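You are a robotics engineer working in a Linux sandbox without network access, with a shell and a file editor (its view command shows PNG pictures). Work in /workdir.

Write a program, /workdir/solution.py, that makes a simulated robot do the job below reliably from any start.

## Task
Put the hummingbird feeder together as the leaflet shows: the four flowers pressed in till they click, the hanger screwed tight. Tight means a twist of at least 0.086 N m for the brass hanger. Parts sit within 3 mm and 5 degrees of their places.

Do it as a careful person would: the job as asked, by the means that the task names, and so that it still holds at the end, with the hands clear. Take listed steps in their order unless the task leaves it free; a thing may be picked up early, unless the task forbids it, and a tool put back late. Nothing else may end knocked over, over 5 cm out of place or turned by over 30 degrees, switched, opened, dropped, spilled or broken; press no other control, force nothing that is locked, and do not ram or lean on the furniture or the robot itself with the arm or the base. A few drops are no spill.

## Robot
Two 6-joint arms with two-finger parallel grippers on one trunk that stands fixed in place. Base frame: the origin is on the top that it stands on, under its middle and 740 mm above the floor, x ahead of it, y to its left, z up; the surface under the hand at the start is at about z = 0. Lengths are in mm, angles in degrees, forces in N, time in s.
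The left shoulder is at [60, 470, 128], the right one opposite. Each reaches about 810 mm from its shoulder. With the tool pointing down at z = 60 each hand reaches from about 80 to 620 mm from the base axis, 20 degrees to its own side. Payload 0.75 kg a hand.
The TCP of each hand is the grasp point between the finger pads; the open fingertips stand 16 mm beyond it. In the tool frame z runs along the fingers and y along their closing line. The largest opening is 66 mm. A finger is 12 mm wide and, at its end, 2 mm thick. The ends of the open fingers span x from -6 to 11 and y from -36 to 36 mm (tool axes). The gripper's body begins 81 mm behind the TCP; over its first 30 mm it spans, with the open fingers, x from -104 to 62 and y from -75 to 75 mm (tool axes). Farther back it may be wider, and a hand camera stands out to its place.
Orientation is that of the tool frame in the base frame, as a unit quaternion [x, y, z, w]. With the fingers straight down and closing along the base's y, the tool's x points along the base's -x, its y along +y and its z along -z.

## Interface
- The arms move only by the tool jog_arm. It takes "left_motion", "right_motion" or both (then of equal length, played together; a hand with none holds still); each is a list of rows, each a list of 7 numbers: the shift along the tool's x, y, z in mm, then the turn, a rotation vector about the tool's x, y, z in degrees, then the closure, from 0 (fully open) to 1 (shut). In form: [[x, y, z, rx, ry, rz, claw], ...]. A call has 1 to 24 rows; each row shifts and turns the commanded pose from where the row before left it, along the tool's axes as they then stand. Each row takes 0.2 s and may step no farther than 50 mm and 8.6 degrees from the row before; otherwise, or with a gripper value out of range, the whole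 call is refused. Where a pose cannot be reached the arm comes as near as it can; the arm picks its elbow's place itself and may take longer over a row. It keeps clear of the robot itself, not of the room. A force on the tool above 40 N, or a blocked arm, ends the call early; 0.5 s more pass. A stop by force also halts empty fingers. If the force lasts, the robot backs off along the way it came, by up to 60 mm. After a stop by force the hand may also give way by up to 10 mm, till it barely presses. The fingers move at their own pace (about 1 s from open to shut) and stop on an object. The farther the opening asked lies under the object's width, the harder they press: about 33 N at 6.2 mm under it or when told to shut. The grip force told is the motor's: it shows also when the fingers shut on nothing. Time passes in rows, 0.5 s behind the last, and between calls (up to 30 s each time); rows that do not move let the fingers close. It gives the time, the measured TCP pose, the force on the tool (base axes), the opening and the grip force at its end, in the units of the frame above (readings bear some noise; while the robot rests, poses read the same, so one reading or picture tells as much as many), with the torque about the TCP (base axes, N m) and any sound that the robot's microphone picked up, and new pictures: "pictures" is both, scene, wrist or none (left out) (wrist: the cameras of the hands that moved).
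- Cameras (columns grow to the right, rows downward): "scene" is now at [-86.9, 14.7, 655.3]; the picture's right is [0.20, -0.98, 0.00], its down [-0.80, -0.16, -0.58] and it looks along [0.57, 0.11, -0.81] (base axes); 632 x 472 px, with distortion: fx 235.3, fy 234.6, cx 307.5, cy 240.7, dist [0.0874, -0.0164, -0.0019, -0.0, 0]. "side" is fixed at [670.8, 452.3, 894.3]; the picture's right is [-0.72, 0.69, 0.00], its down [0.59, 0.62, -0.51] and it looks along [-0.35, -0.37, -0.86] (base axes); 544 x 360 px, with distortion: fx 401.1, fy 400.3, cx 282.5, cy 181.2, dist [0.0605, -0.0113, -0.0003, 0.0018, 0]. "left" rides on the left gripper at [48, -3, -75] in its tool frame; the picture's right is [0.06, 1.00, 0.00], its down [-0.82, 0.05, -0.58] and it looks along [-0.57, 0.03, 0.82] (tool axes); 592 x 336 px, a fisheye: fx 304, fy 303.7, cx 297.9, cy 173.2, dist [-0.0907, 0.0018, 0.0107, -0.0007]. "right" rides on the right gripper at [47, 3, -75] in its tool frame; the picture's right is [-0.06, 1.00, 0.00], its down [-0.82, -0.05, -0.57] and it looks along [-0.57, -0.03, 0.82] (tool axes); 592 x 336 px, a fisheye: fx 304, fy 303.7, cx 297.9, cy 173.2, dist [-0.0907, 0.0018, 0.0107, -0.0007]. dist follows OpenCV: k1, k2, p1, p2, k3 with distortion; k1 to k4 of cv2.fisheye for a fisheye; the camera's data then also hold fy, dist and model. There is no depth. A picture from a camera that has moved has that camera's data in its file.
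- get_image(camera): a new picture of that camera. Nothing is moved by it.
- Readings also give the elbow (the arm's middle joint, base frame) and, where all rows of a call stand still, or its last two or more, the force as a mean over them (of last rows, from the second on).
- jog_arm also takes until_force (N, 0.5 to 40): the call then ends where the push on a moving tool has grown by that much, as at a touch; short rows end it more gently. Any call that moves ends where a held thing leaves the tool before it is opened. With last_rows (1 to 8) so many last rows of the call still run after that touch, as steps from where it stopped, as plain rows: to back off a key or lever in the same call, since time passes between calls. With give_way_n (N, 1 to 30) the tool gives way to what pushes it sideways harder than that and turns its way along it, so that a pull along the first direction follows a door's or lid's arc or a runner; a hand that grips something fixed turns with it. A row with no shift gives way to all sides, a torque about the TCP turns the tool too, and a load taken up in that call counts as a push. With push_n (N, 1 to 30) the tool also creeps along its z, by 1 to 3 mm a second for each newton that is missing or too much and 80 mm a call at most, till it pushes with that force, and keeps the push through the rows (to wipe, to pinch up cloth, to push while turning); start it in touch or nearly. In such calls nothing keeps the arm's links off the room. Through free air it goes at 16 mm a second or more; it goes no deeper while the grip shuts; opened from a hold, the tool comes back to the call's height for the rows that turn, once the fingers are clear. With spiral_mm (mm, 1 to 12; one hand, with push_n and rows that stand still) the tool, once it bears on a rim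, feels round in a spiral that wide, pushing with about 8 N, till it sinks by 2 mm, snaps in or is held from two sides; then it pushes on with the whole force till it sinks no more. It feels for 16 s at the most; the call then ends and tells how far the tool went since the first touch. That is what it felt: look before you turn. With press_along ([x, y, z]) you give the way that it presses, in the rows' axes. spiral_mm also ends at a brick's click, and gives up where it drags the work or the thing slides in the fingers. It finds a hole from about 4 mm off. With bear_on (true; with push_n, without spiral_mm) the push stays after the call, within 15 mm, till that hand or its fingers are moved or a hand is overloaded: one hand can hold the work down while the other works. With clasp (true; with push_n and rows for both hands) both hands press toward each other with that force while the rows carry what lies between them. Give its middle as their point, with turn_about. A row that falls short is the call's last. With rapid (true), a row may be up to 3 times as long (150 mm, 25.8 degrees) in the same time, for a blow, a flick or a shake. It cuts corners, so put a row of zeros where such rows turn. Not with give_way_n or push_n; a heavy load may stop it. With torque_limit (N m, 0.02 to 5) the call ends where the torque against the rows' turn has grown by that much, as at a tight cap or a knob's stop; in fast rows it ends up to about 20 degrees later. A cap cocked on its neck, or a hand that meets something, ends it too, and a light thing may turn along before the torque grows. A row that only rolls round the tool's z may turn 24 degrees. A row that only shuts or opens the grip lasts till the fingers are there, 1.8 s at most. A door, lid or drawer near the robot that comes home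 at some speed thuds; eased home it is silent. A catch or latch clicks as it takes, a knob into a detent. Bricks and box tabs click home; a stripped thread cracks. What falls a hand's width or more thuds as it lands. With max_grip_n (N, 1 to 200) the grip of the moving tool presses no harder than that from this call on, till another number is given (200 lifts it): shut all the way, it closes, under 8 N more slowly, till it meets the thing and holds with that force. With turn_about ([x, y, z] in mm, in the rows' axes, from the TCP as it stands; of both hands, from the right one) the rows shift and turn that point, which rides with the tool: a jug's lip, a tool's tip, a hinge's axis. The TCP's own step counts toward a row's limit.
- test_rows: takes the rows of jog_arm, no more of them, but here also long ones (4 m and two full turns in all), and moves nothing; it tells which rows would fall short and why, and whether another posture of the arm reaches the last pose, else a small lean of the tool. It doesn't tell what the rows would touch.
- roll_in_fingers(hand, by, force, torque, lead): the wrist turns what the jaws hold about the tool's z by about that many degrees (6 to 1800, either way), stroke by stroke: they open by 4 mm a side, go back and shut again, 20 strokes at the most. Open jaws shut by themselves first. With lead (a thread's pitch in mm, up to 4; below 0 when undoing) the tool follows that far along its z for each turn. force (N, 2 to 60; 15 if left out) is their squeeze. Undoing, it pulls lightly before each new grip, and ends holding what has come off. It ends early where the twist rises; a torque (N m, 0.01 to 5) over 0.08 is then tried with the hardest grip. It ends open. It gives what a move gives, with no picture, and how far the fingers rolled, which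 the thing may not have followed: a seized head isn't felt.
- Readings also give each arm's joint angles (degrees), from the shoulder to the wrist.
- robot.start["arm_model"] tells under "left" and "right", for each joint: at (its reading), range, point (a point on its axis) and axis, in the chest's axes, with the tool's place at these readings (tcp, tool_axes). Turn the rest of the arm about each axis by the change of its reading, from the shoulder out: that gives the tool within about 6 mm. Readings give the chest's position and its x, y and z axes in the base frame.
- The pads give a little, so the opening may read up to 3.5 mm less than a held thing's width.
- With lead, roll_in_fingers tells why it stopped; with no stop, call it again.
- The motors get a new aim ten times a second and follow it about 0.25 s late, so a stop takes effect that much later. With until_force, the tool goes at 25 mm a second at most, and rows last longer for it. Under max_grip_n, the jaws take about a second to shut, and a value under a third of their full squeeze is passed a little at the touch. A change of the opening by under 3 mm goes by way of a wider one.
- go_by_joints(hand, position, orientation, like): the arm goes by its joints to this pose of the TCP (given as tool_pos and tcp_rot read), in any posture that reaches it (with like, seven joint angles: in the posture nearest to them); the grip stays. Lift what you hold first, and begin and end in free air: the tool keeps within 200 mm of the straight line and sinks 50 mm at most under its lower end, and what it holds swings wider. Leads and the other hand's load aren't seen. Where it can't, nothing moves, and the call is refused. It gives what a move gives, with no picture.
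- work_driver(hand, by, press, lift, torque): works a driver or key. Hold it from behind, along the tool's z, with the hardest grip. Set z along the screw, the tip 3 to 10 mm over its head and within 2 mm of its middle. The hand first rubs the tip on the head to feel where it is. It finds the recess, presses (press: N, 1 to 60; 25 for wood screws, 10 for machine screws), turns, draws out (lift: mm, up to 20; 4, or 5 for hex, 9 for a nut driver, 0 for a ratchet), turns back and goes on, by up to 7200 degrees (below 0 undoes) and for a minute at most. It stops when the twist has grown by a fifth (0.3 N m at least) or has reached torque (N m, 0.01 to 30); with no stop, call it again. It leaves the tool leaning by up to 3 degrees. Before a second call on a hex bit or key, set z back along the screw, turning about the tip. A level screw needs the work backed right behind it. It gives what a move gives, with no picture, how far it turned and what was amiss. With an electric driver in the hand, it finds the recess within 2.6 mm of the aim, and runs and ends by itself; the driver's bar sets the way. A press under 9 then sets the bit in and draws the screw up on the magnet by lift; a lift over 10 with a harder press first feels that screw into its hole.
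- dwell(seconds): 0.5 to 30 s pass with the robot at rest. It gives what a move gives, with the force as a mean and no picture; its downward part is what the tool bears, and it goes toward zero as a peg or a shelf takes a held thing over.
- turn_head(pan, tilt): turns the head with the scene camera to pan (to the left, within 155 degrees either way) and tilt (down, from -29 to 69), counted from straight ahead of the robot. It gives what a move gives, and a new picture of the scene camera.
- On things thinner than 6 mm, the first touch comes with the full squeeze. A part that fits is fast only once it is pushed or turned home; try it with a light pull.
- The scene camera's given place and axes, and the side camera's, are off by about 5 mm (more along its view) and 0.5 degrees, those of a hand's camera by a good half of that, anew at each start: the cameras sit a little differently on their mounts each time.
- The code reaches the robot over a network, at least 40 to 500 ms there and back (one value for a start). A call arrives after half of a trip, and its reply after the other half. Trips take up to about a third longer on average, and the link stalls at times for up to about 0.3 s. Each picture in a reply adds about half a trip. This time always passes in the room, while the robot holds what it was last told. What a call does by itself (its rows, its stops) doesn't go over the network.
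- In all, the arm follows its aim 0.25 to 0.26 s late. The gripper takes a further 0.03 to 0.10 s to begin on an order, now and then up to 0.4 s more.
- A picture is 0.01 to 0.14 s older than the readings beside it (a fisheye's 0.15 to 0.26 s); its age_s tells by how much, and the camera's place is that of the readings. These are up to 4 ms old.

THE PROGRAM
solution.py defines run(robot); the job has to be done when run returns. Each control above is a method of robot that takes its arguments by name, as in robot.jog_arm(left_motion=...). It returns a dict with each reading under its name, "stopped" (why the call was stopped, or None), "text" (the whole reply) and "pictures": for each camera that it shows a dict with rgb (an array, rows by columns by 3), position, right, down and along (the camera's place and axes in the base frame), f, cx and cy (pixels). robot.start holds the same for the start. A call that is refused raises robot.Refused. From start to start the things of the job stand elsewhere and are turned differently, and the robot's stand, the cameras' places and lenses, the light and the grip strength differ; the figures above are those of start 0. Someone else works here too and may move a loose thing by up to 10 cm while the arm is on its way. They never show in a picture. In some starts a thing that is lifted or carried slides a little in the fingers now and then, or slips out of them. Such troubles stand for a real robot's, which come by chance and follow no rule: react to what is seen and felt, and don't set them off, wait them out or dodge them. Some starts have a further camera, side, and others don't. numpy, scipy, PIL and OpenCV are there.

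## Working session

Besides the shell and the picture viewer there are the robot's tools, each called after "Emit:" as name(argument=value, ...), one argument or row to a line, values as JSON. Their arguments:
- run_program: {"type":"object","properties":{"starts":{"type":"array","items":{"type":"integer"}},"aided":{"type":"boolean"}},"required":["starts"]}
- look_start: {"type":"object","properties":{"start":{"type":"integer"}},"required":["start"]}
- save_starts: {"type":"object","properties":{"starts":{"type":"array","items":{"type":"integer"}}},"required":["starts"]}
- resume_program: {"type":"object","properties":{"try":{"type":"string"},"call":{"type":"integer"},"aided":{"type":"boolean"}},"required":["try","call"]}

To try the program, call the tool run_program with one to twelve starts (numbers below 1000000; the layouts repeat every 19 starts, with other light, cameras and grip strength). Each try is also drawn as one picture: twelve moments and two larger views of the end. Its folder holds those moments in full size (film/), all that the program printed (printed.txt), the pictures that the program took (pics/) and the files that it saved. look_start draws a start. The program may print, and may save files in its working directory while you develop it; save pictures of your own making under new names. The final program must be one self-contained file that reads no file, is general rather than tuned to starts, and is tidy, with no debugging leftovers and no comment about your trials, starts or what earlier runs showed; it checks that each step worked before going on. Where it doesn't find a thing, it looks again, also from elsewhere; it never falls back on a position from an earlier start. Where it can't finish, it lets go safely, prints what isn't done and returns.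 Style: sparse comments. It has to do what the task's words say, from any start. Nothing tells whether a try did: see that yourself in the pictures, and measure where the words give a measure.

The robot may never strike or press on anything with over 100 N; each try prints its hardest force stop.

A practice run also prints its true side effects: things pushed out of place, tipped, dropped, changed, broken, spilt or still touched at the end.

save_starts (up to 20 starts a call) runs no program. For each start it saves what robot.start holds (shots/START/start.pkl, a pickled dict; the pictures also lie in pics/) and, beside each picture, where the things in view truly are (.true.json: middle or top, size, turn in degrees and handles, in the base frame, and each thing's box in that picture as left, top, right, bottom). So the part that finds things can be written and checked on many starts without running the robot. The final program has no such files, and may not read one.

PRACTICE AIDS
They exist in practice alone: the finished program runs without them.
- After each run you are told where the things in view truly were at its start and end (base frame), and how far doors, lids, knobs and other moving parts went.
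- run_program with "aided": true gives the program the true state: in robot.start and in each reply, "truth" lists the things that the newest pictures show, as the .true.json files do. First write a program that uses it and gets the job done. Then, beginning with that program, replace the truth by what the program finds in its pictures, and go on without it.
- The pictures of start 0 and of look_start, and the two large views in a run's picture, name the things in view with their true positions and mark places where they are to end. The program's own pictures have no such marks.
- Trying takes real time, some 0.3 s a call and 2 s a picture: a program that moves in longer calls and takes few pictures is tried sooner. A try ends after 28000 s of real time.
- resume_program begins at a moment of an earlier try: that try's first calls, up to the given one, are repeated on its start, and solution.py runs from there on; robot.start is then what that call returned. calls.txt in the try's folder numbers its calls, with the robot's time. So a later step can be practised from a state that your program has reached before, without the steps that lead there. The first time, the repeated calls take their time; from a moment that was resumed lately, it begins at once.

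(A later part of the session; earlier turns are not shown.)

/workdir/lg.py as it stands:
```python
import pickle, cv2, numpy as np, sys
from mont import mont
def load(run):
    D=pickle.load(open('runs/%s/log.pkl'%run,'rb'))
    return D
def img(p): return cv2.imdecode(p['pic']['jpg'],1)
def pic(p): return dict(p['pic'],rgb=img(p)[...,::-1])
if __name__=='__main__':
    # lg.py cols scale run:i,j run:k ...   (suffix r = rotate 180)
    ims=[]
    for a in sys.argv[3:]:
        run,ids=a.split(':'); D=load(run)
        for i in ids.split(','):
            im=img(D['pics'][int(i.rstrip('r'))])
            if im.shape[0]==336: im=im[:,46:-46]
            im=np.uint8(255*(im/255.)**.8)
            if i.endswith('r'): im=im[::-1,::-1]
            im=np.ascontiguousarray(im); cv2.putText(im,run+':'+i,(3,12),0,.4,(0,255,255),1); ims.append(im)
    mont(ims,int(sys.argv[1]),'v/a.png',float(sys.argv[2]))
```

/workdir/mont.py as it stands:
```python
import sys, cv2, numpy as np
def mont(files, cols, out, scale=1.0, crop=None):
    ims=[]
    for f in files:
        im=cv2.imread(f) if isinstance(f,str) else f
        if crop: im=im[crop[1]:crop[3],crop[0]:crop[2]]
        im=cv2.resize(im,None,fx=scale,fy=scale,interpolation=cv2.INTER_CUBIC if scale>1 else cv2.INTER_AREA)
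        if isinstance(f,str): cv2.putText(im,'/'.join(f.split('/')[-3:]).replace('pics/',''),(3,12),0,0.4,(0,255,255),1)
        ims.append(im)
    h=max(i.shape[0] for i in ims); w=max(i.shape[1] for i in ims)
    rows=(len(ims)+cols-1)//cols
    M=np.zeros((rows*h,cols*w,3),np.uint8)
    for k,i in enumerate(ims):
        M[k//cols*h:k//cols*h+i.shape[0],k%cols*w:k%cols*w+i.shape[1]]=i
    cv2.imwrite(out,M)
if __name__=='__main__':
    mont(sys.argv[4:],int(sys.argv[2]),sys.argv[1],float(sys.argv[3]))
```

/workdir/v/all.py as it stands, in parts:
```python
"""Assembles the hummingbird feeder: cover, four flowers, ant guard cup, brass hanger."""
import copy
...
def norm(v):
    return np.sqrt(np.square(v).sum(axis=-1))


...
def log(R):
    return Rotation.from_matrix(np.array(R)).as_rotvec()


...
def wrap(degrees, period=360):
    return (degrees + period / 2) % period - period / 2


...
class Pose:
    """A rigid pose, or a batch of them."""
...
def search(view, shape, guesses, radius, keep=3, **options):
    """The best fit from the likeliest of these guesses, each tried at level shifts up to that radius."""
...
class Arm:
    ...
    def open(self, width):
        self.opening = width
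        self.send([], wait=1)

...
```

View /workdir/v/s.png

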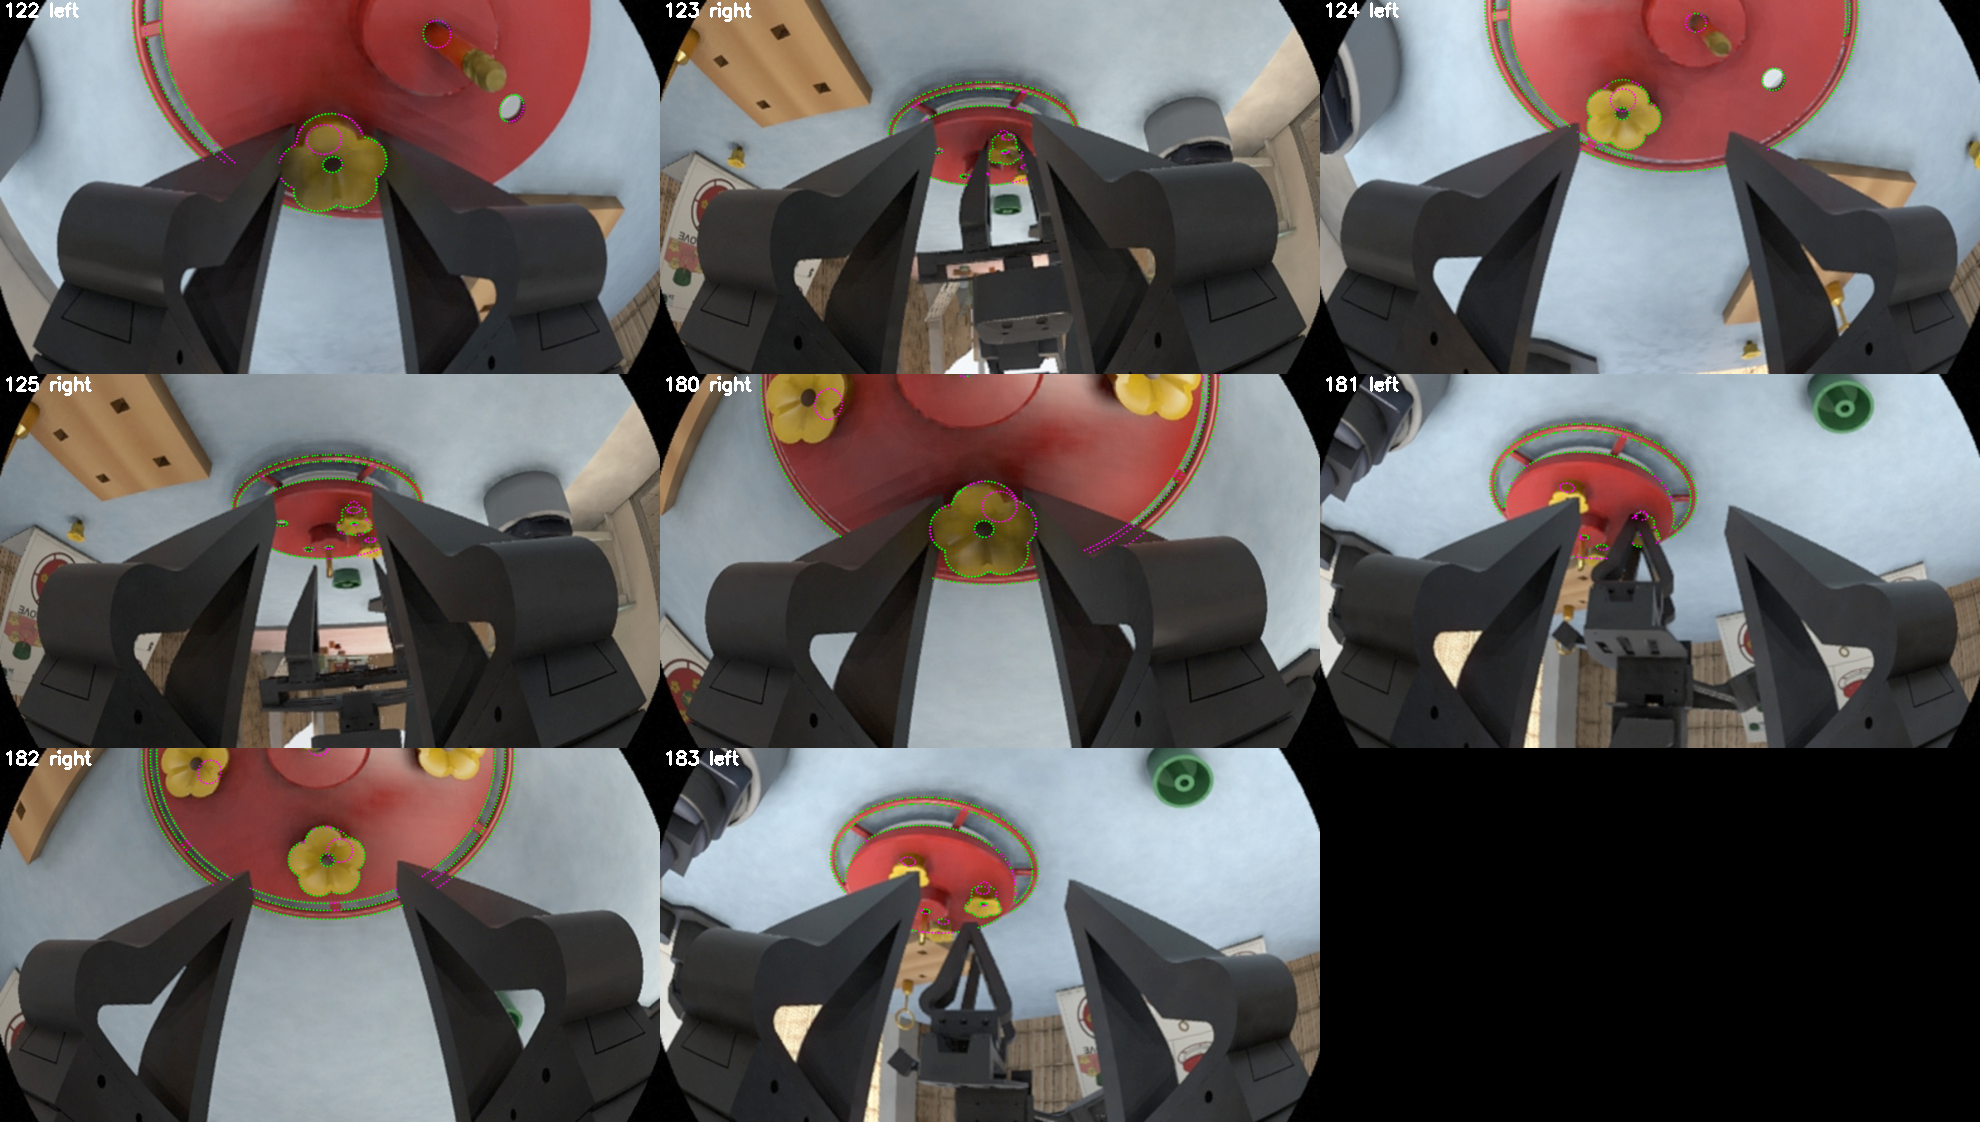

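```bash
cd /workdir && cat > t23.py <<'E'
import sys,re
for d in sys.argv[1:]:
    L=open(d+'/notes.txt').read().split('\n'); out=[]
    for i,l in enumerate(L):
        if ' accept ' in l and 'flower<' in l[:60]:
            j=i
            while 'check_hold' not in L[j]: j-=1
            k=j
            while ' mount ' not in L[k]: k-=1
            print(d[-3:],L[j][:18],L[j].split('in hand')[1],'dips',sum(' dip ' in x for x in L[k:i]),'meas',sum(' measure ' in x for x in L[k:i]))
            s=''
            for x in L[j:i+9]:
                if 'measure' in x: s+=' M '+re.search(r'cover<[^>]*>',x).group(0)[5:]+' rel'+x.split(' rel ')[1].split(' (true')[0]+' T'+' '.join(re.findall(r'true \[([^\]]*)\] (\S+)',x)[0])
                elif 'line ->' in x and not 'open' in s: s+=' L z%s e%s'%(x.split('<')[1].split()[2],x.split('err [')[1].split()[2])
                elif 'press' in x: s+=' P%s z%s F%s'%(x.split()[6],x.split('<')[1].split()[2],x.split('F [')[1].split(']')[0].split()[2])
                elif 'snap' in x: s+=' SNAP'
                elif 'open' in x: s+=' open\n    '
                elif 'SETBACK' in x: s+=' SETBACK'
            print('   ',s)
E
python3 t23.py runs/014_start*
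```

```text
101 [145 218s p58]      <2.0 -0.5 27.7 y-150 t178.4> w 26.80 dips 1 meas 5
     M <220.5 10.1 19.6 y-164 t0.0> rel<1.3 48.2 8.7 y-151 t0.4> T233. -38.  39. 135.00 SNAP L z50.2 e2.9 P2 z53.1 F2.5 open
     M <220.6 10.1 19.6 y-164 t0.0> rel<0.1 47.5 3.9 y-151 t0.6> T234. -38.  35. 135.00
101 [181 269s p73]      <3.2 0.2 28.5 y-75 t179.4> w 26.40 dips 1 meas 4
     M <220.1 10.8 19.6 y-165 t0.0> rel<-46.3 -0.1 8.3 y105 t1.3> T266.  21.  39. -114.00 SNAP L z50.9 e2.5 P2 z53.5 F0.6 open
     M <220.2 11.4 19.6 y-164 t0.0> rel<-47.8 0.4 3.5 y104 t0.5> T266.  22.  35. -114.00
101 [228 337s p92]      <1.7 -0.5 28.3 y-83 t174.4> w 26.50 dips 2 meas 6
     M <218.8 10.6 19.6 y-165 t0.0> rel<48.9 1.1 8.2 y129 t1.0> T172.  -4.  37. -162.00 SNAP L z49.7 e3.6 P2 z53.3 F3.8 open
     M <218.4 10.9 19.6 y-165 t0.0> rel<48.2 -0.3 4.1 y129 t1.2> T172.  -4.  35. -162.00
101 [273 400s p111]     <2.9 -0.4 27.6 y90 t175.1> w 26.40 dips 1 meas 6
     M <218.7 12.2 19.6 y-164 t0.0> rel<0.1 -47.3 9.5 y-135 t2.2> T205.  54.  40. 6.00 SNAP L z50.1 e2.3 P2 z52.8 F-1.4 open
     M <218.6 12.1 19.6 y-164 t0.0> rel<0.0 -48.0 4.5 y-136 t1.0> T206.  54.  35. 6.00
103 [225 318s p94]      <2.5 -3.1 27.0 y14 t173.4> w 26.00 dips 2 meas 14
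     M <230.1 20.7 19.6 y-34 t0.0> rel<-48.5 0.4 5.7 y124 t1.5> T188.  50.  37. -107.00 SNAP L z53.1 e0.9 P2 z54.2 F0.2 open
     M <231.8 20.1 19.6 y-34 t0.0> rel<-47.5 0.4 3.8 y124 t0.8> T190.  50.  35. -107.00
103 [303 440s p123]     <4.6 -2.0 23.6 y135 t172.5> w 24.50 dips 1 meas 7
     M <222.8 8.4 19.6 y-31 t0.0> rel<1.3 -46.0 6.8 y-14 t1.2> T198. -28.  39. -27.00 L z48.6 e3.8 P9 z52.4 F5. P12 z52.1 F10.8 P15 z52.0 F11.8 P18 z51.9 F14.4 P2 z52.0 F2.4 open
     M <217.0 7.4 19.6 y-31 t0.0> rel<-0.4 -47.4 5.7 y-42 t0.7> T190. -30.  36. -54.00 SETBACK
103 [359 522s p145]     <2.8 0.2 32.8 y152 t179.3> w 26.20 dips 1 meas 7
     M <217.4 8.4 19.6 y-29 t0.0> rel<46.2 -0.1 10.3 y41 t2.7> T259. -12.  39. 31.00 SNAP L z54.8 e3.6 P2 z58.4 F4. open
     M <218.5 7.5 19.6 y-28 t0.0> rel<48.6 -1.0 3.5 y40 t3.1> T259. -13.  35. 31.00
103 [409 600s p166]     <-2.9 -1.1 28.5 y17 t154.8> w 26.70 dips 1 meas 7
     M <219.4 5.8 19.6 y-27 t0.0> rel<-1.3 -48.3 8.6 y-109 t8.6> T195. -35.  38. -44.00 SNAP L z49.9 e3.6 P2 z53.5 F2.7 open
     M <219.5 5.9 19.6 y-27 t0.0> rel<-0.1 -46.5 4.9 y-108 t2.3> T196. -35.  35. -44.00
103 [441 652s p181]     <2.0 1.0 24.8 y-147 t178.1> w 24.60 dips 1 meas 4
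     M <219.4 6.9 19.6 y-24 t0.0> rel<3.8 46.7 7.8 y51 t0.8> T241.  51.  38. -97.00 SNAP L z47.2 e2.8 P2 z49.7 F5.5 open
     M <219.3 9.8 19.6 y-23 t0.0> rel<5.1 47.5 3.3 y52 t1.1> T240.  54.  35. -96.00 SETBACK
103 [500 734s p210]     <3.5 -0.6 28.8 y75 t177.4> w 26.80 dips 2 meas 11
     M <181.0 32.4 19.6 y-26 t0.0> rel<0.1 48.1 8.0 y56 t3.1> T199.  78.  39. -95.00 L z53.4 e2.5 SNAP P9 z55.3 F1.8 P2 z55.2 F-0.1 open
     M <179.9 32.9 19.6 y-27 t0.0> rel<-0.5 47.5 3.8 y58 t1.1> T198.  78.  35. -94.00
116 [113 164s p46]      <4.4 -0.2 28.1 y-165 t179.0> w 26.30 dips 1 meas 3
     M <227.5 34.0 19.6 y-44 t0.0> rel<-0.5 -47.2 7.5 y104 t0.8> T189.   1.  39. 150.00 SNAP L z52.1 e1.2 P2 z53.3 F4.2 open
     M <229.5 36.9 19.6 y-45 t0.0> rel<0.3 -47.7 3.5 y105 t0.9> T191.   3.  35. 150.00
116 [190 291s p73]      <-12.5 -1.6 21.4 y-54 t139.0> w 25.90 dips 1 meas 3
     M <222.4 11.5 19.6 y-45 t0.0> rel<-1.1 48.3 6.5 y-87 t3.4> T253.  46.  37. -43.00 SNAP L z48.4 e1.6 P2 z49.9 F3.6 open
     M <222.1 12.0 19.6 y-45 t0.0> rel<-0.1 47.7 4.7 y-88 t0.5> T253.  46.  35. -43.00
116 [241 352s p94]      <6.3 -0.3 28.9 y-135 t174.6> w 27.10 dips 2 meas 7
     M <223.8 12.3 19.6 y-46 t0.0> rel<48.3 0.9 9.3 y91 t1.8> T254. -21.  41. -152.00 SNAP L z52.7 e1.2 P2 z53.9 F4.7 open
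     M <224.2 13.1 19.6 y-45 t0.0> rel<47.8 1.9 3.7 y91 t1.5> T254. -20.  35. -152.00
116 [292 411s p115]     <2.2 0.1 28.0 y-136 t179.6> w 26.60 dips 1 meas 7
     M <223.6 14.1 19.6 y-43 t0.0> rel<-48.4 3.0 9.4 y103 t0.3> T186.  48.  41. -137.00 SNAP L z51.6 e1.2 P2 z52.6 F4.7 open
     M <224.4 14.5 19.6 y-42 t0.0> rel<-47.8 3.2 3.8 y103 t0.7> T186.  48.  35. -138.00 SETBACK
116 [344 473s p136]     <2.3 -0.2 28.5 y47 t179.8> w 26.70 dips 1 meas 7
     M <225.0 15.1 19.6 y-48 t0.0> rel<-49.2 2.4 5.7 y106 t2.0> T190.  52.  37. -140.00 SNAP L z52.1 e2. P2 z54.1 F0.9 open
     M <226.2 14.1 19.6 y-48 t0.0> rel<-47.6 1.8 4.0 y106 t1.6> T191.  49.  35. -140.00
118 [136 205s p56]      <4.9 -1.6 25.5 y-88 t176.4> w 24.20 dips 2 meas 7
     M <225.2 -0.4 19.6 y32 t0.0> rel<-48.8 -0.4 4.4 y-49 t3.4> T181. -25.  36. -1.00 L z48.1 e1.8 P2 z52.0 F-1.5 open
     M <227.3 2.2 19.6 y33 t0.0> rel<-47.4 -0.1 3.8 y-50 t1.5> T183. -23.  35. 0.00
118 [189 278s p77]      <5.6 -0.3 29.8 y-89 t178.8> w 26.10 dips 1 meas 7
     M <227.7 3.9 19.6 y33 t0.0> rel<1.8 47.5 9.4 y-33 t3.1> T200.  45.  41. 17.00 SNAP L z52.9 e1. P2 z53.8 F0. open
     M <228.2 4.5 19.6 y31 t0.0> rel<1.1 47.9 3.7 y-32 t1.3> T201.  45.  35. 17.00
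118 [222 331s p90]      <5.0 0.5 27.7 y-164 t178.6> w 26.60 dips 1 meas 3
     M <227.8 3.9 19.6 y32 t0.0> rel<1.1 -48.1 7.5 y43 t0.9> T251. -37.  39. 92.00 SNAP L z51.8 e1.7 P2 z53.4 F3.2 open
     M <229.6 4.8 19.6 y33 t0.0> rel<0.0 -48.0 4.0 y43 t1.3> T252. -36.  35. 93.00
118 [291 418s p121]     <3.7 3.3 26.3 y-148 t173.1> w 25.30 dips 3 meas 12
     M <229.1 5.5 19.6 y33 t0.0> rel<46.6 -2.4 10.6 y-35 t3.5> T268.  30.  40. -128.00 SNAP L z48.5 e3.2 P2 z51.9 F1.1 open
     M <232.0 16.9 19.6 y42 t0.0> rel<46.7 -9.1 3.3 y-43 t2.5> T269.  41.  35. -128.00 SETBACK
118 [348 512s p148]     <-7.2 -2.1 27.4 y66 t155.0> w 26.50 dips 2 meas 5
     M <238.6 -52.5 19.6 y47 t0.0> rel<47.6 0.5 7.9 y99 t1.3> T270. -14.  35. 20.00 L z49.9 e3.2 P9 z49.3 F8.7 P12 z46.7 F10.2 P15 z46.5 F14.9 P18 z45.7 F14.1 P2 z41.4 F-0.7 open
     SETBACK
```

```bash
cd /workdir && cat > t24.py <<'E'
from dev import *
for d in sys.argv[1:]:
    L=pickle.load(open(d+'/log.pkl','rb')); s=''
    for n,p in enumerate(L['pics']):
        t=[t for t in p['truth'] or [] if t['name'].endswith('cover')]
        for name,P,V,share,count in p['fits']:
            if name=='feeder' and t:
                P=Pose(**P); V=Pose(**V); e=wrap(P.yaw-t[0]['yaw'],90)
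                s+=' %d%s:%.0f'%(n,'p' if norm(V.p-P.p)>215 else 'h',e) if abs(e)>1.5 else '.'
    print(d,s)
E
python3 t24.py runs/014_start*; grep -n "check_hold" runs/014_start103/notes.txt | sed -n '30,48p;66,72p' | cut -c1-150
```

```text
runs/014_start101 ................. 71p:-2..... 82p:-2............ 100h:2... 104h:-2. 106h:-2...... 113p:-3 119h:2. 121h:2. 123h:2 124p:-2... 128p:-5 134p:2 135p:2. 146p:7. 148p:-2 149h:-2 150p:-5 151h:-2. 153h:2 154p:-5 155h:3 156p:7 157h:2 158p:4 159h:3 160p:2 161h:4 162p:5 163h:5 164p:9 165h:6 166p:9 167h:6 168p:11 169h:6 170p:13 171h:10 172p:11 173h:9 174p:10 175h:8 176p:11 177h:5 178p:9 179h:6 180p:9 181h:7 182p:8 183h:7 184p:3 185h:7 186p:7 187h:7 188p:9 189p:10 190p:10
runs/014_start103 ............................ 95h:-2........... 120h:-2.. 123p:-2. 125p:-3...................................... 180h:4 181p:3 182h:5 183p:3. 190p:7 191h:7 192p:19 193h:19 194p:15 195h:2 196p:19 197h:9 198p:9 199h:9 200p:17 201h:11 202p:12 203h:8 204p:5 205h:7 206p:8. 208p:8.... 226h:-3 227p:5 228h:-3 229p:-5 230h:-4 231p:-8 232h:-4 233p:-11 234h:-6 235p:-11 236h:-5 237p:-9 238h:-5 239p:-7. 241p:-9 254p:-3 255p:3 256h:-3 257p:-4. 259p:-4. 261p:4 262h:2 263p:4 264h:5 265p:4 266h:4 267p:7
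runs/014_start116 .......... 70h:-2................... 95h:-2............ 113p:2. 115p:4 116h:3 117p:5........... 134p:-3. 136p:-4... 145p:2. 147p:3. 149p:2. 151p:3..... 157p:3 158h:2 159p:3 160h:3 161p:4 162h:6. 164h:8 165p:5 166h:9 167p:7 168h:9 169p:4 170h:9 171p:5 172h:9 173p:3 174h:9 175p:7 176h:9 177p:4 178h:8 179p:5 180h:8 181p:4 182h:8 183p:3 184h:7 185p:6 186h:7 187p:4 188h:6 189p:7 190h:5 191p:5 192h:5 193p:6 194h:6 195p:7 196h:6 197p:7 198h:6 199p:4 200h:4 201p:6 202h:4 203p:4 204h:6 205p:3 206h:6 207p:4 208h:6 209p:6 210h:5 211p:4 212h:7 213p:6 214h:8 215p:5 216h:9 217p:8 218h:9 219p:7 220h:8 221p:8 222h:9 223p:7 224h:8 225p:7 226h:8 227p:7 228h:6 229p:9 230h:6 231p:6 232h:6 233p:8 234h:6 235p:4 236h:6 237p:6 238h:7 239p:6 240h:8 241p:8 242h:9 243p:7 244h:7 245p:7 246h:6 247p:7 248h:6 249p:6 250h:6 251p:5 252h:6 253p:7 254h:6 255p:5 256h:7 257p:4 258h:6 259p:6 260h:5 261p:5 262h:6 263p:6 266h:5 267p:11 268h:4 269p:5 270h:6 271p:7 272h:6 273p:4 274h:7 275p:9 276h:7. 278h:6 279p:4 280h:6 281p:4 282h:3 283p:-3 284h:3 285p:3
runs/014_start118 ............................. 77p:2... 86p:2. 88p:2. 90p:2. 92p:2. 99p:2... 103p:2... 107p:-4..... 113p:-2... 117p:2. 119p:2 120h:2 121p:-2 122h:11 123p:7 129h:-5 130p:-6 131h:22 132p:20 133h:21 134p:15 135h:19 136p:27 139h:19 140p:27 141h:31 142p:30 143h:33 144p:35 145h:33 146p:33 147h:35 148p:35 149h:-29 150p:-29
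353:[214 305s p90]      check_hold -> p89 flower fit<191.3 44.6 38.7 y90 t2.1> 0.91/70 in hand <1.7 -3.2 27.9 y15 t172.9> w 26.00
360:[219 310s p92]      check_hold -> p91 flower fit<191.6 43.9 39.4 y90 t1.9> 0.92/70 in hand <1.9 -3.1 27.9 y15 t173.3> w 26.00
368:[225 318s p94]     check_hold -> p93 flower fit<190.1 46.6 29.2 y91 t2.4> 0.97/76 in hand <2.5 -3.1 27.0 y14 t173.4> w 26.00
411:[247 360s p102]  check_hold -> p102 basin fit<230.8 18.7 12.1 y59 t1.0> 0.92/183 in hand <2.9 -0.2 70.7 y-167 t179.2> w 5.10
415:[249 363s p103]   check_hold -> p103 basin fit<221.1 10.7 19.0 y62 t0.6> 0.93/187 in hand <2.8 -0.3 70.7 y-167 t179.4> w 5.10
447:[270 400s p109]  check_hold -> p109 flower fit<390.8 10.0 12.1 y-7 t4.8> 0.95/70 in hand <4.2 -2.1 24.4 y136 t172.8> w 24.50
454:[274 408s p111]      check_hold -> p110 flower fit<200.3 -39.0 49.2 y-46 t1.0> 0.76/56 in hand <4.2 -2.0 24.5 y136 t172.4> w 24.50
461:[277 411s p113]      check_hold -> p112 flower fit<203.1 -34.3 35.3 y-45 t1.2> 0.75/56 in hand <4.0 -1.6 24.9 y134 t173.1> w 24.50
468:[282 417s p115]      check_hold -> p114 flower fit<201.8 -34.1 35.8 y-45 t0.4> 0.76/57 in hand <3.8 -1.7 24.9 y135 t173.3> w 24.50
475:[287 422s p117]      check_hold -> p116 flower fit<202.6 -35.9 36.7 y-45 t1.3> 0.78/58 in hand <3.6 -1.6 25.2 y135 t173.8> w 24.50
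482:[292 428s p119]      check_hold -> p118 flower fit<202.1 -33.8 37.1 y-44 t0.7> 0.77/58 in hand <3.9 -1.6 24.8 y134 t173.2> w 24.50
489:[297 433s p121]      check_hold -> p120 flower fit<201.6 -34.8 38.0 y-45 t0.8> 0.77/58 in hand <3.6 -1.9 25.1 y135 t173.2> w 24.50
497:[303 440s p123]     check_hold -> p122 flower fit<200.9 -31.9 29.0 y-45 t1.3> 0.82/61 in hand <4.6 -2.0 23.6 y135 t172.5> w 24.50
546:[329 486s p131]  check_hold -> p131 flower fit<196.5 -34.8 43.3 y-76 t1.2> 0.89/71 in hand <1.6 -0.3 30.3 y152 t178.2> w 26.20
553:[333 495s p133]      check_hold -> p132 flower fit<260.9 -17.2 50.4 y12 t0.3> 0.96/72 in hand <1.9 -0.3 33.8 y153 t178.5> w 26.20
560:[336 498s p135]      check_hold -> p134 flower fit<259.9 -14.6 39.9 y12 t2.0> 0.92/71 in hand <1.8 0.2 33.8 y153 t178.5> w 26.20
567:[341 503s p137]      check_hold -> p136 flower fit<257.8 -14.9 39.4 y13 t3.0> 0.96/74 in hand <2.7 0.0 32.7 y152 t179.6> w 26.20
574:[346 508s p139]      check_hold -> p138 flower fit<261.4 -14.4 37.6 y12 t1.7> 0.93/71 in hand <1.7 0.1 33.8 y153 t178.6> w 26.20
581:[351 514s p141]      check_hold -> p140 flower fit<257.0 -13.3 38.4 y12 t3.1> 0.92/73 in hand <2.5 0.0 32.7 y152 t179.2> w 26.20
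799:[468 701s p192]      check_hold -> p191 flower fit<239.0 59.1 40.2 y29 t0.5> 0.90/76 in hand <3.0 -0.5 28.6 y76 t178.4> w 26.80
806:[471 704s p194]      check_hold -> p193 flower fit<230.9 63.1 37.8 y29 t0.8> 0.93/78 in hand <2.9 -0.6 28.7 y76 t178.3> w 26.80
813:[474 707s p196]      check_hold -> p195 flower fit<223.0 66.8 38.5 y30 t1.8> 0.90/77 in hand <3.2 -0.3 28.6 y76 t178.7> w 26.80
820:[477 710s p198]      check_hold -> p197 flower fit<218.8 68.5 40.0 y29 t0.6> 0.91/79 in hand <3.2 -0.5 28.6 y76 t178.6> w 26.80
827:[480 712s p200]      check_hold -> p199 flower fit<215.8 70.0 39.4 y29 t0.6> 0.94/81 in hand <3.3 -0.4 28.6 y76 t178.5> w 26.80
835:[484 717s p202]     check_hold -> p201 flower fit<208.1 74.4 30.2 y30 t1.7> 0.91/78 in hand <3.3 -0.5 28.7 y76 t178.3> w 26.80
842:[487 720s p204]      check_hold -> p203 flower fit<208.4 72.5 39.2 y30 t0.4> 0.92/79 in hand <3.2 -0.5 28.7 y76 t178.4> w 26.80
```

```bash
cd /workdir && sed -n '434,447p' runs/014_start103/notes.txt | cut -c1-200; n=$(grep -n "advance hanger" runs/014_start116/notes.txt | head -1 | cut -d: -f1); sed -n "$n,1300p" runs/014_start116/notes.txt | grep "hanger" | grep -v "advance\|survey\|forget\|inspect\|recognise" | cut -c1-190 | head -40
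```

```text
[259 387s p105]   travel -> left <389.7 7.6 88.7 y129 t175.0> err [ 2.4  0.1 10.5 -0.9 -0.6  0.4] [-54.3  42.8  49.    1.2  83.4  -4.1]
[260 387s p106]   locate -> p106 flower fit<390.8 7.7 -0.3 y-7 t0.4> 0.97/70
[261 390s p106]   line -> left <391.1 7.3 51.3 y129 t175.0> err [-0.8  0.1 -2.3 -0.2 -0.  -0. ] F [ 0.6 -1.6  2.7]
[262 390s p107]   locate -> p107 flower fit<390.6 7.3 0.5 y-7 t1.0> 0.94/89
[263 392s p107]   line -> left <392.3 5.3 30.2 y129 t175.0> err [-0.9  0.1 -1.2 -0.2 -0.  -0.1] F [ 1.1 -0.9  1.7]
[263 392s p107]   close_on left flower<390.6 7.3 0.5 y-7 t1.0> <392.3 5.3 30.2 y129 t175.0>
[264 392s p108]    locate -> p108 flower fit<390.2 7.7 0.4 y-7 t1.7> 0.95/106
[265 394s p108]    line -> left <392.1 5.5 30.1 y129 t175.0> err [-0.5 -0.4  2.1  0.   0.1 -0.1] F [-3.5  4.7 -1. ]
[266 395s p108]    line -> left <392.1 5.5 30.1 y129 t175.0> err [ 0.4 -1.2  1.9 -0.2 -0.3 -0.1] F [ 1.  -1.5  0.5]
[267 397s p108]    line -> left <392.1 5.5 30.1 y129 t175.0> err [-0.3  0.7 -3.4  0.1  0.2  0.2] F [ 0.5 -1.4  1.6]
[268 398s p108]    open -> left 0 24.50
[268 398s p108]  lift left
[269 400s p108]   line -> left <391.8 6.5 45.3 y129 t175.3> err [ 0.4  2.4 -8.5  1.   0.5  0.1] F [ 2.4 -1.7 -3.2]
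[270 400s p109]  check_hold -> p109 flower fit<390.8 10.0 12.1 y-7 t4.8> 0.95/70 in hand <4.2 -2.1 24.4 y136 t172.8> w 24.50
[688 792s p286]  grasp right hanger<404.7 -279.3 16.6 y50 t0.4> grip66 <405.1 -279.0 78.6 y-130 t180.0>
[690 796s p287]   locate -> p287 hanger fit<405.9 -278.2 16.3 y50 t0.3> 0.84/64
[692 798s p288]   locate -> p288 hanger fit<407.2 -274.7 18.7 y50 t0.9> 0.67/83
[693 799s p288]   close_on right hanger<407.2 -274.7 18.7 y50 t0.9> <407.2 -275.7 80.7 y-130 t180.0>
[694 799s p289]    locate -> p289 hanger fit<408.1 -275.3 19.8 y51 t1.4> 0.62/73
[699 804s p290]  check_hold -> p290 hanger fit<405.5 -279.4 38.2 y51 t2.7> 0.50/24 in hand <3.6 -0.4 62.4 y179 t176.7> w 4.90
[701 808s p291]   check_hold -> p291 hanger fit<191.9 -276.5 22.1 y63 t0.6> 0.47/25 in hand <3.6 -0.4 62.4 y179 t176.7> w 4.90
[710 824s p293]    register -> hanger<191.4 -280.0 1.2 y60 t0.5> (true [ 186. -279.   42.] 60.00 0 (0.00 83.00) err [ 5.5 -0.7 -0.3])
[710 824s p293]  grasp right hanger<191.4 -280.0 1.2 y60 t0.5> grip66 <191.6 -279.5 63.2 y-120 t180.0>
[712 826s p294]   locate -> p294 hanger fit<193.3 -273.4 -5.4 y61 t0.9> 0.75/51
[714 828s p295]   locate -> p295 hanger fit<193.5 -270.1 -11.6 y63 t2.0> 0.55/51
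[715 830s p295]   close_on right hanger<193.5 -270.1 -11.6 y63 t2.0> <195.8 -270.4 50.4 y-117 t180.0>
[716 830s p296]    locate -> p296 hanger fit<194.2 -267.3 -15.5 y67 t2.2> 0.33/38
[716 830s p296]    SETBACK the hanger is not where it was
[722 842s p298]    register -> hanger<191.3 -279.6 1.0 y60 t0.4> (true [ 186. -279.   42.] 60.00 0 (0.00 83.00) err [ 5.4 -0.4 -0.5])
[722 842s p298]  grasp right hanger<191.3 -279.6 1.0 y60 t0.4> grip66 <191.5 -279.2 63.0 y-120 t180.0>
[724 844s p299]   locate -> p299 hanger fit<190.9 -279.1 4.1 y60 t0.1> 0.82/55
[726 846s p300]   locate -> p300 hanger fit<193.3 -271.9 -4.5 y61 t1.6> 0.69/59
[727 848s p300]   close_on right hanger<193.3 -271.9 -4.5 y61 t1.6> <194.3 -273.4 57.5 y-119 t180.0>
[728 848s p301]    locate -> p301 hanger fit<194.2 -267.5 -12.2 y65 t2.2> 0.36/39
[728 848s p301]    SETBACK the hanger is not where it was
[734 860s p303]    register -> hanger<191.7 -279.9 1.0 y60 t0.7> (true [ 186. -279.   42.] 60.00 0 (0.00 83.00) err [ 5.8 -0.4 -0.5])
[734 860s p303]  grasp right hanger<191.7 -279.9 1.0 y60 t0.7> grip66 <191.9 -279.2 63.0 y-120 t180.0>
[736 862s p304]   locate -> p304 hanger fit<193.3 -274.1 -4.6 y61 t0.7> 0.72/47
[738 864s p305]   locate -> p305 hanger fit<193.4 -271.1 -9.1 y63 t1.6> 0.46/42
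[738 864s p305]   SETBACK the hanger is not where it was
[744 875s p307]    register -> hanger<191.7 -279.8 0.7 y60 t0.9> (true [ 186. -279.   42.] 60.00 0 (0.00 83.00) err [ 5.9 -0.2 -0.8])
[744 875s p307]  grasp right hanger<191.7 -279.8 0.7 y60 t0.9> grip66 <192.1 -278.8 62.6 y-120 t180.0>
[746 877s p308]   locate -> p308 hanger fit<190.6 -279.7 5.0 y60 t0.4> 0.82/53
[748 879s p309]   locate -> p309 hanger fit<192.7 -273.8 1.3 y62 t0.9> 0.52/51
[748 879s p309]   SETBACK the hanger is not where it was
[754 890s p311]    register -> hanger<191.4 -280.3 1.0 y60 t0.9> (true [ 186. -279.   42.] 60.00 0 (0.00 83.00) err [ 5.6 -0.7 -0.5])
[754 890s p311]  grasp right hanger<191.4 -280.3 1.0 y60 t0.9> grip66 <191.8 -279.3 63.0 y-120 t180.0>
[756 892s p312]   locate -> p312 hanger fit<192.4 -275.1 0.9 y60 t1.0> 0.63/52
[758 894s p313]   locate -> p313 hanger fit<193.8 -269.7 -12.1 y62 t2.2> 0.67/58
[759 896s p313]   close_on right hanger<193.8 -269.7 -12.1 y62 t2.2> <196.2 -270.0 49.8 y-118 t180.0>
[760 896s p314]    locate -> p314 hanger fit<193.6 -268.0 -13.1 y66 t2.5> 0.36/41
[760 896s p314]    SETBACK the hanger is not where it was
[766 908s p316]    register -> hanger<191.2 -280.1 1.0 y60 t0.3> (true [ 186. -279.   42.] 60.00 0 (0.00 83.00) err [ 5.3 -0.9 -0.5])
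[766 908s p316]  grasp right hanger<191.2 -280.1 1.0 y60 t0.3> grip66 <191.3 -279.7 63.0 y-120 t180.0>
```

```bash
cd /workdir && n=$(grep -n "advance ant" runs/014_start116/notes.txt | head -1 | cut -d: -f1); sed -n "$n,1160p" runs/014_start116/notes.txt | grep "check_hold\|dip\|measure\|plan\|SETBACK" | sed -e 's/cover<[^>]*> rel/rel/; s/(0.00 [0-9.]*)//; s/check_hold -> //; s/ant guard //; s/(true \[[^]]*\] [^ ]* [^ ]* (20.00 48.00).*//' | cut -c1-185 | awk 'NR<34 || NR>112' | head -70
```

```text
[353 490s p139]  plan -> 0 (grip15 0) <226.2 14.1 48.3 y0 t0.0> <226.2 11.1 72.3 y90 t180.0> True
[362 501s p143]  p143 cup fit<378.7 286.2 20.6 y-2 t0.6> 0.64/211 in hand <3.0 0.1 25.2 y166 t178.9> w 45.80
[362 501s p143]  plan -> 0 (grip15 0) <226.2 14.1 48.3 y0 t0.0> <226.2 11.1 72.3 y90 t180.0> True
[366 508s p145]      p144 cup fit<227.3 14.6 96.8 y-77 t0.2> 0.59/192 in hand <3.1 0.1 25.3 y167 t179.2> w 45.80
[366 508s p145]     measure -> cup<227.8 13.4 97.6 y-77 t1.2> rel <0.1 -0.3 78.0 y-28 t1.2> (true [224.  14. 107.] 179.00 0 (96.00 119.00) err [ 3.7 -0.8  1.6]) 
[369 511s p147]      p146 cup fit<232.3 13.8 86.9 y-76 t1.1> 0.66/215 in hand <3.2 -0.0 25.1 y166 t179.4> w 45.60
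[369 511s p147]     measure -> cup<232.8 12.6 87.1 y-76 t0.6> rel <3.8 3.4 67.5 y-26 t0.6> (true [229.  14.  97.] 179.00 1 (85.00 109.00) err [ 3.8 -1.2  1.1]) 
[372 513s p149]      p148 cup fit<229.3 14.6 80.4 y-77 t0.6> 0.61/199 in hand <3.2 0.0 25.0 y167 t179.4> w 45.60
[372 513s p149]     measure -> cup<229.2 13.8 80.2 y-77 t0.2> rel <0.8 1.3 60.6 y-29 t0.2> (true [226.  14.  91.] 179.00 1 (79.00 102.00) err [ 3.1 -0.2  0.1]) 
[376 519s p149]    dip -> left 7.91 [ 0.1 -0.1 -0.2] F [-1.5  1.4 10.4]
[378 519s p151]     p150 cup fit<228.8 14.3 78.9 y-77 t0.6> 0.62/205 in hand <3.2 -0.0 25.0 y167 t179.3> w 45.70
[378 519s p151]    measure -> cup<229.2 13.2 79.0 y-77 t0.3> rel <1.2 1.1 59.4 y-30 t0.3> (true [225.  14.  89.] 179.00 1 (78.00 101.00) err [ 4.2 -0.8  1. ]) 
[381 520s p153]      p152 cup fit<228.4 15.6 79.2 y-77 t0.3> 0.63/205 in hand <3.2 0.1 25.0 y166 t179.2> w 45.50
[381 520s p153]     measure -> cup<228.7 14.7 78.7 y-77 t0.6> rel <-1.0 2.1 59.1 y-27 t0.6> (true [225.  15.  89.] 179.00 1 (78.00 101.00) err [ 3.7 -0.4  0.7]) 
[386 525s p155]      p154 cup fit<229.8 13.4 79.7 y-77 t0.3> 0.63/205 in hand <3.3 -0.0 25.0 y167 t179.5> w 45.50
[386 525s p155]     measure -> cup<229.6 12.6 79.6 y-77 t0.5> rel <2.0 1.0 60.0 y-28 t0.5> (true [226.  13.  90.] 179.00 0 (79.00 101.00) err [ 3.5 -0.4  0.6]) 
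[391 529s p157]      p156 cup fit<230.2 15.2 80.0 y-77 t0.1> 0.63/207 in hand <3.2 0.0 25.0 y167 t179.4> w 45.50
[391 529s p157]     measure -> cup<229.9 14.3 80.0 y-77 t0.7> rel <1.0 2.3 60.4 y-29 t0.7> (true [226.  15.  90.] 179.00 1 (79.00 102.00) err [ 3.8 -0.8  1. ]) 
[396 533s p159]      p158 cup fit<229.5 14.3 80.4 y-77 t0.5> 0.64/209 in hand <3.2 -0.0 25.1 y166 t179.3> w 45.50
[396 533s p159]     measure -> cup<229.2 13.4 80.3 y-77 t0.4> rel <1.3 1.3 60.7 y-30 t0.4> (true [226.  14.  91.] 179.00 0 (80.00 102.00) err [ 3.2 -0.6  0.3]) 
[401 537s p161]      p160 cup fit<230.1 14.3 80.6 y-76 t0.4> 0.62/203 in hand <3.2 -0.0 25.0 y166 t179.3> w 45.50
[401 537s p161]     measure -> cup<230.4 12.9 80.6 y-76 t0.5> rel <2.5 1.7 61.0 y-30 t0.5> (true [227.  14.  91.] 179.00 0 (80.00 102.00) err [ 3.4 -1.1  0.6]) 
[406 541s p163]      p162 cup fit<230.2 13.7 81.1 y-77 t0.3> 0.64/209 in hand <3.3 0.0 25.0 y167 t179.5> w 45.50
[406 541s p163]     measure -> cup<229.7 13.0 81.2 y-77 t0.6> rel <1.6 1.4 61.6 y-34 t0.6> (true [226.  13.  92.] 179.00 0 (80.00 103.00) err [3.6 0.  0.2]) 
[410 547s p163]    dip -> left 10.66 [ 0.5 -0.2 -3.1] F [-2.5  7.3 11.2]
[412 547s p165]     p164 cup fit<232.1 13.0 78.8 y-77 t0.7> 0.58/189 in hand <3.3 -0.3 24.7 y166 t179.0> w 45.50
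[412 547s p165]    measure -> cup<232.3 11.7 79.2 y-75 t0.9> rel <4.4 1.8 59.6 y-33 t0.9> (true [228.  12.  89.] 179.00 1 (78.00 101.00) err [ 4.3 -0.4  1.2]) 
[415 548s p167]      p166 cup fit<231.9 12.6 81.2 y-74 t0.8> 0.58/189 in hand <3.4 -0.3 24.7 y163 t179.1> w 45.70
[415 548s p167]     measure -> cup<232.4 11.2 81.4 y-74 t1.0> rel <4.9 1.5 61.8 y-33 t1.0> (true [229.  12.  92.] 179.00 1 (80.00 103.00) err [ 3.4 -1.   0.4]) 
[420 553s p169]      p168 cup fit<230.2 11.8 82.8 y-74 t1.1> 0.57/186 in hand <3.2 -0.2 24.9 y163 t179.1> w 45.70
[420 553s p169]     measure -> cup<230.1 11.0 82.7 y-74 t0.5> rel <3.4 -0.2 63.1 y-33 t0.5> (true [227.  11.  93.] 179.00 1 (82.00 105.00) err [ 3.1 -0.1  0.7]) 
[425 557s p171]      p170 cup fit<229.9 15.1 83.8 y-72 t1.4> 0.59/193 in hand <3.3 -0.3 24.7 y162 t179.2> w 45.70
[425 557s p171]     measure -> cup<230.4 13.8 84.4 y-72 t1.5> rel <1.7 1.9 64.8 y-31 t1.5> (true [227.  14.  94.] 179.00 2 (82.00 106.00) err [ 3.5 -0.5  1.4]) 
[599 696s p247]      p246 cup fit<230.1 15.5 81.6 y-106 t0.4> 0.57/185 in hand <3.3 -0.2 24.5 y-167 t179.2> w 45.70
[599 696s p247]     measure -> cup<229.9 14.7 81.6 y-106 t1.1> rel <0.7 0.5 62.0 y-63 t1.1> (true [226.  15.  92.] 176.00 1 (81.00 104.00) err [ 3.7 -0.4  0.6]) 
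[602 701s p247]    dip -> left 11.16 [ 0.4 -0.7 -3.2] F [-2.4  5.4  5.7]
[604 701s p249]     p248 cup fit<230.7 14.4 78.7 y-105 t0.3> 0.57/186 in hand <3.2 -0.2 24.5 y-168 t179.1> w 45.70
[604 701s p249]    measure -> cup<230.9 13.5 79.1 y-106 t1.0> rel <2.1 0.1 59.5 y-62 t1.0> (true [227.  14.  89.] 176.00 1 (78.00 101.00) err [ 3.7 -0.7  1.1]) 
[607 702s p251]      p250 cup fit<230.7 13.4 80.7 y-108 t0.3> 0.56/184 in hand <3.3 -0.3 24.5 y-166 t179.1> w 45.70
[607 702s p251]     measure -> cup<231.1 12.3 80.8 y-107 t1.1> rel <3.1 -0.5 61.2 y-63 t1.1> (true [227.  13.  91.] 175.00 1 (80.00 102.00) err [ 3.9 -0.9  0.8]) 
[612 706s p253]      p252 cup fit<232.0 15.4 83.7 y-108 t0.6> 0.60/196 in hand <3.2 -0.3 24.5 y-166 t178.9> w 45.70
[612 706s p253]     measure -> cup<232.6 14.3 84.0 y-108 t1.4> rel <2.9 2.1 64.4 y-65 t1.4> (true [228.  15.  94.] 175.00 1 (83.00 106.00) err [ 4.4 -0.9  1. ]) 
[617 710s p255]      p254 cup fit<234.2 14.9 84.8 y-108 t1.0> 0.58/190 in hand <3.1 -0.3 24.6 y-166 t178.8> w 45.70
[617 710s p255]     measure -> cup<233.9 14.1 84.7 y-108 t1.8> rel <4.1 2.8 65.1 y-65 t1.8> (true [230.  14.  95.] 175.00 1 (84.00 107.00) err [3.6 0.  0.7]) 
[622 715s p257]      p256 cup fit<233.1 16.2 86.2 y-108 t0.8> 0.56/184 in hand <3.1 -0.3 24.6 y-166 t178.8> w 45.70
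[622 715s p257]     measure -> cup<233.5 15.1 86.6 y-107 t1.5> rel <2.9 3.3 67.0 y-64 t1.5> (true [229.  16.  97.] 175.00 1 (85.00 109.00) err [ 4.3 -1.1  0.6]) 
[625 716s p259]      p258 cup fit<232.8 15.2 82.0 y-108 t0.3> 0.60/196 in hand <3.2 -0.3 24.5 y-167 t179.0> w 45.70
[625 716s p259]     measure -> cup<232.4 14.5 82.1 y-108 t0.5> rel <2.6 2.1 62.5 y-65 t0.5> (true [229.  15.  93.] 175.00 0 (81.00 104.00) err [ 3.3 -0.5  0.1]) 
[630 720s p261]      p260 cup fit<234.0 14.9 81.4 y-109 t0.6> 0.60/196 in hand <3.2 -0.3 24.5 y-166 t179.0> w 45.70
[630 720s p261]     measure -> cup<234.3 13.8 81.8 y-111 t0.4> rel <4.3 2.9 62.2 y-66 t0.4> (true [230.  15.  92.] 175.00 0 (81.00 103.00) err [ 4.2 -1.2  0.8]) 
[634 726s p261]    dip -> left 11.29 [ 0.5 -1.5 -3.1] F [-3.5  8.2  8. ]
[636 726s p263]     p262 cup fit<233.3 14.7 78.8 y-110 t0.6> 0.57/186 in hand <3.4 -0.3 24.3 y-164 t179.1> w 45.70
[636 726s p263]    measure -> cup<233.6 13.6 79.1 y-109 t0.6> rel <4.0 2.2 59.5 y-66 t0.6> (true [230.  14.  89.] 175.00 1 (78.00 101.00) err [ 3.6 -0.5  1.1]) 
[637 728s p263]    SETBACK the cup does not go in
[642 739s p265]  p265 cup fit<295.9 468.6 206.6 y-14 t1.3> 0.62/202 in hand <2.9 0.1 21.0 y-166 t179.0> w 44.00
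[642 739s p265]  plan -> 0 (grip15 0) <229.2 14.7 48.3 y0 t0.0> <232.2 14.7 72.3 y180 t180.0> True
[646 748s p267]      p266 cup fit<227.2 12.1 100.9 y-15 t0.4> 0.62/200 in hand <3.3 0.0 15.4 y-165 t179.6> w 42.20
[646 748s p267]     measure -> cup<229.5 12.3 100.2 y-14 t0.8> rel <3.2 0.7 80.6 y29 t0.8> (true [226.  13. 111.] -101.00 1 (99.00 123.00) err [ 3.7 -0.7  0.2]) 
[649 750s p269]      p268 cup fit<226.9 13.5 83.5 y-14 t0.4> 0.63/204 in hand <3.4 -0.0 15.4 y-166 t179.8> w 42.20
[649 750s p269]     measure -> cup<229.1 13.8 82.8 y-14 t0.4> rel <1.6 1.7 63.2 y30 t0.4> (true [226.  14.  94.] -101.00 0 (82.00 105.00) err [ 3.2 -0.2 -0.2]) 
[653 753s p271]      p270 cup fit<224.5 12.8 81.2 y-14 t0.5> 0.63/204 in hand <3.5 -0.0 15.3 y-166 t179.9> w 42.20
[653 753s p271]     measure -> cup<226.7 13.0 80.3 y-14 t1.0> rel <0.7 -0.5 60.7 y28 t1.0> (true [224.  13.  91.] -101.00 1 (80.00 103.00) err [2.9 0.1 0.3]) 
[654 756s p271]    dip -> left 9.34 [-0.2 -0.4 -4. ] F [-1.3  4.3  6.5]
[656 756s p273]     p272 cup fit<224.3 12.6 76.8 y-15 t0.6> 0.63/206 in hand <3.4 -0.0 15.3 y-166 t180.0> w 42.20
[656 756s p273]    measure -> cup<226.5 12.8 76.7 y-15 t0.9> rel <0.6 -0.7 57.1 y29 t0.9> (true [224.  13.  84.] -101.00 1 (73.00 96.00) err [ 2.6 -0.1  3.7]) 
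[659 757s p275]      p274 cup fit<223.9 13.8 75.7 y-10 t0.9> 0.64/206 in hand <3.6 -0.1 15.1 y-170 t179.8> w 42.20
[659 757s p275]     measure -> cup<226.4 14.2 74.7 y-10 t1.1> rel <-0.6 0.4 55.1 y33 t1.1> (true [223.  14.  86.] -101.00 1 (74.00 97.00) err [ 3.6  0.1 -0.3]) 
[662 759s p277]      p276 cup fit<225.9 14.1 79.4 y-8 t0.6> 0.61/197 in hand <3.4 0.0 15.3 y-173 t179.8> w 42.20
[662 759s p277]     measure -> cup<228.2 14.4 78.8 y-6 t1.0> rel <0.6 1.4 59.2 y37 t1.0> (true [225.  14.  90.] -101.00 0 (79.00 101.00) err [ 3.2  0.2 -0.2]) 
[667 763s p279]      p278 cup fit<225.9 14.0 81.6 y-7 t0.7> 0.62/201 in hand <3.3 -0.0 15.4 y-173 t179.7> w 42.20
```

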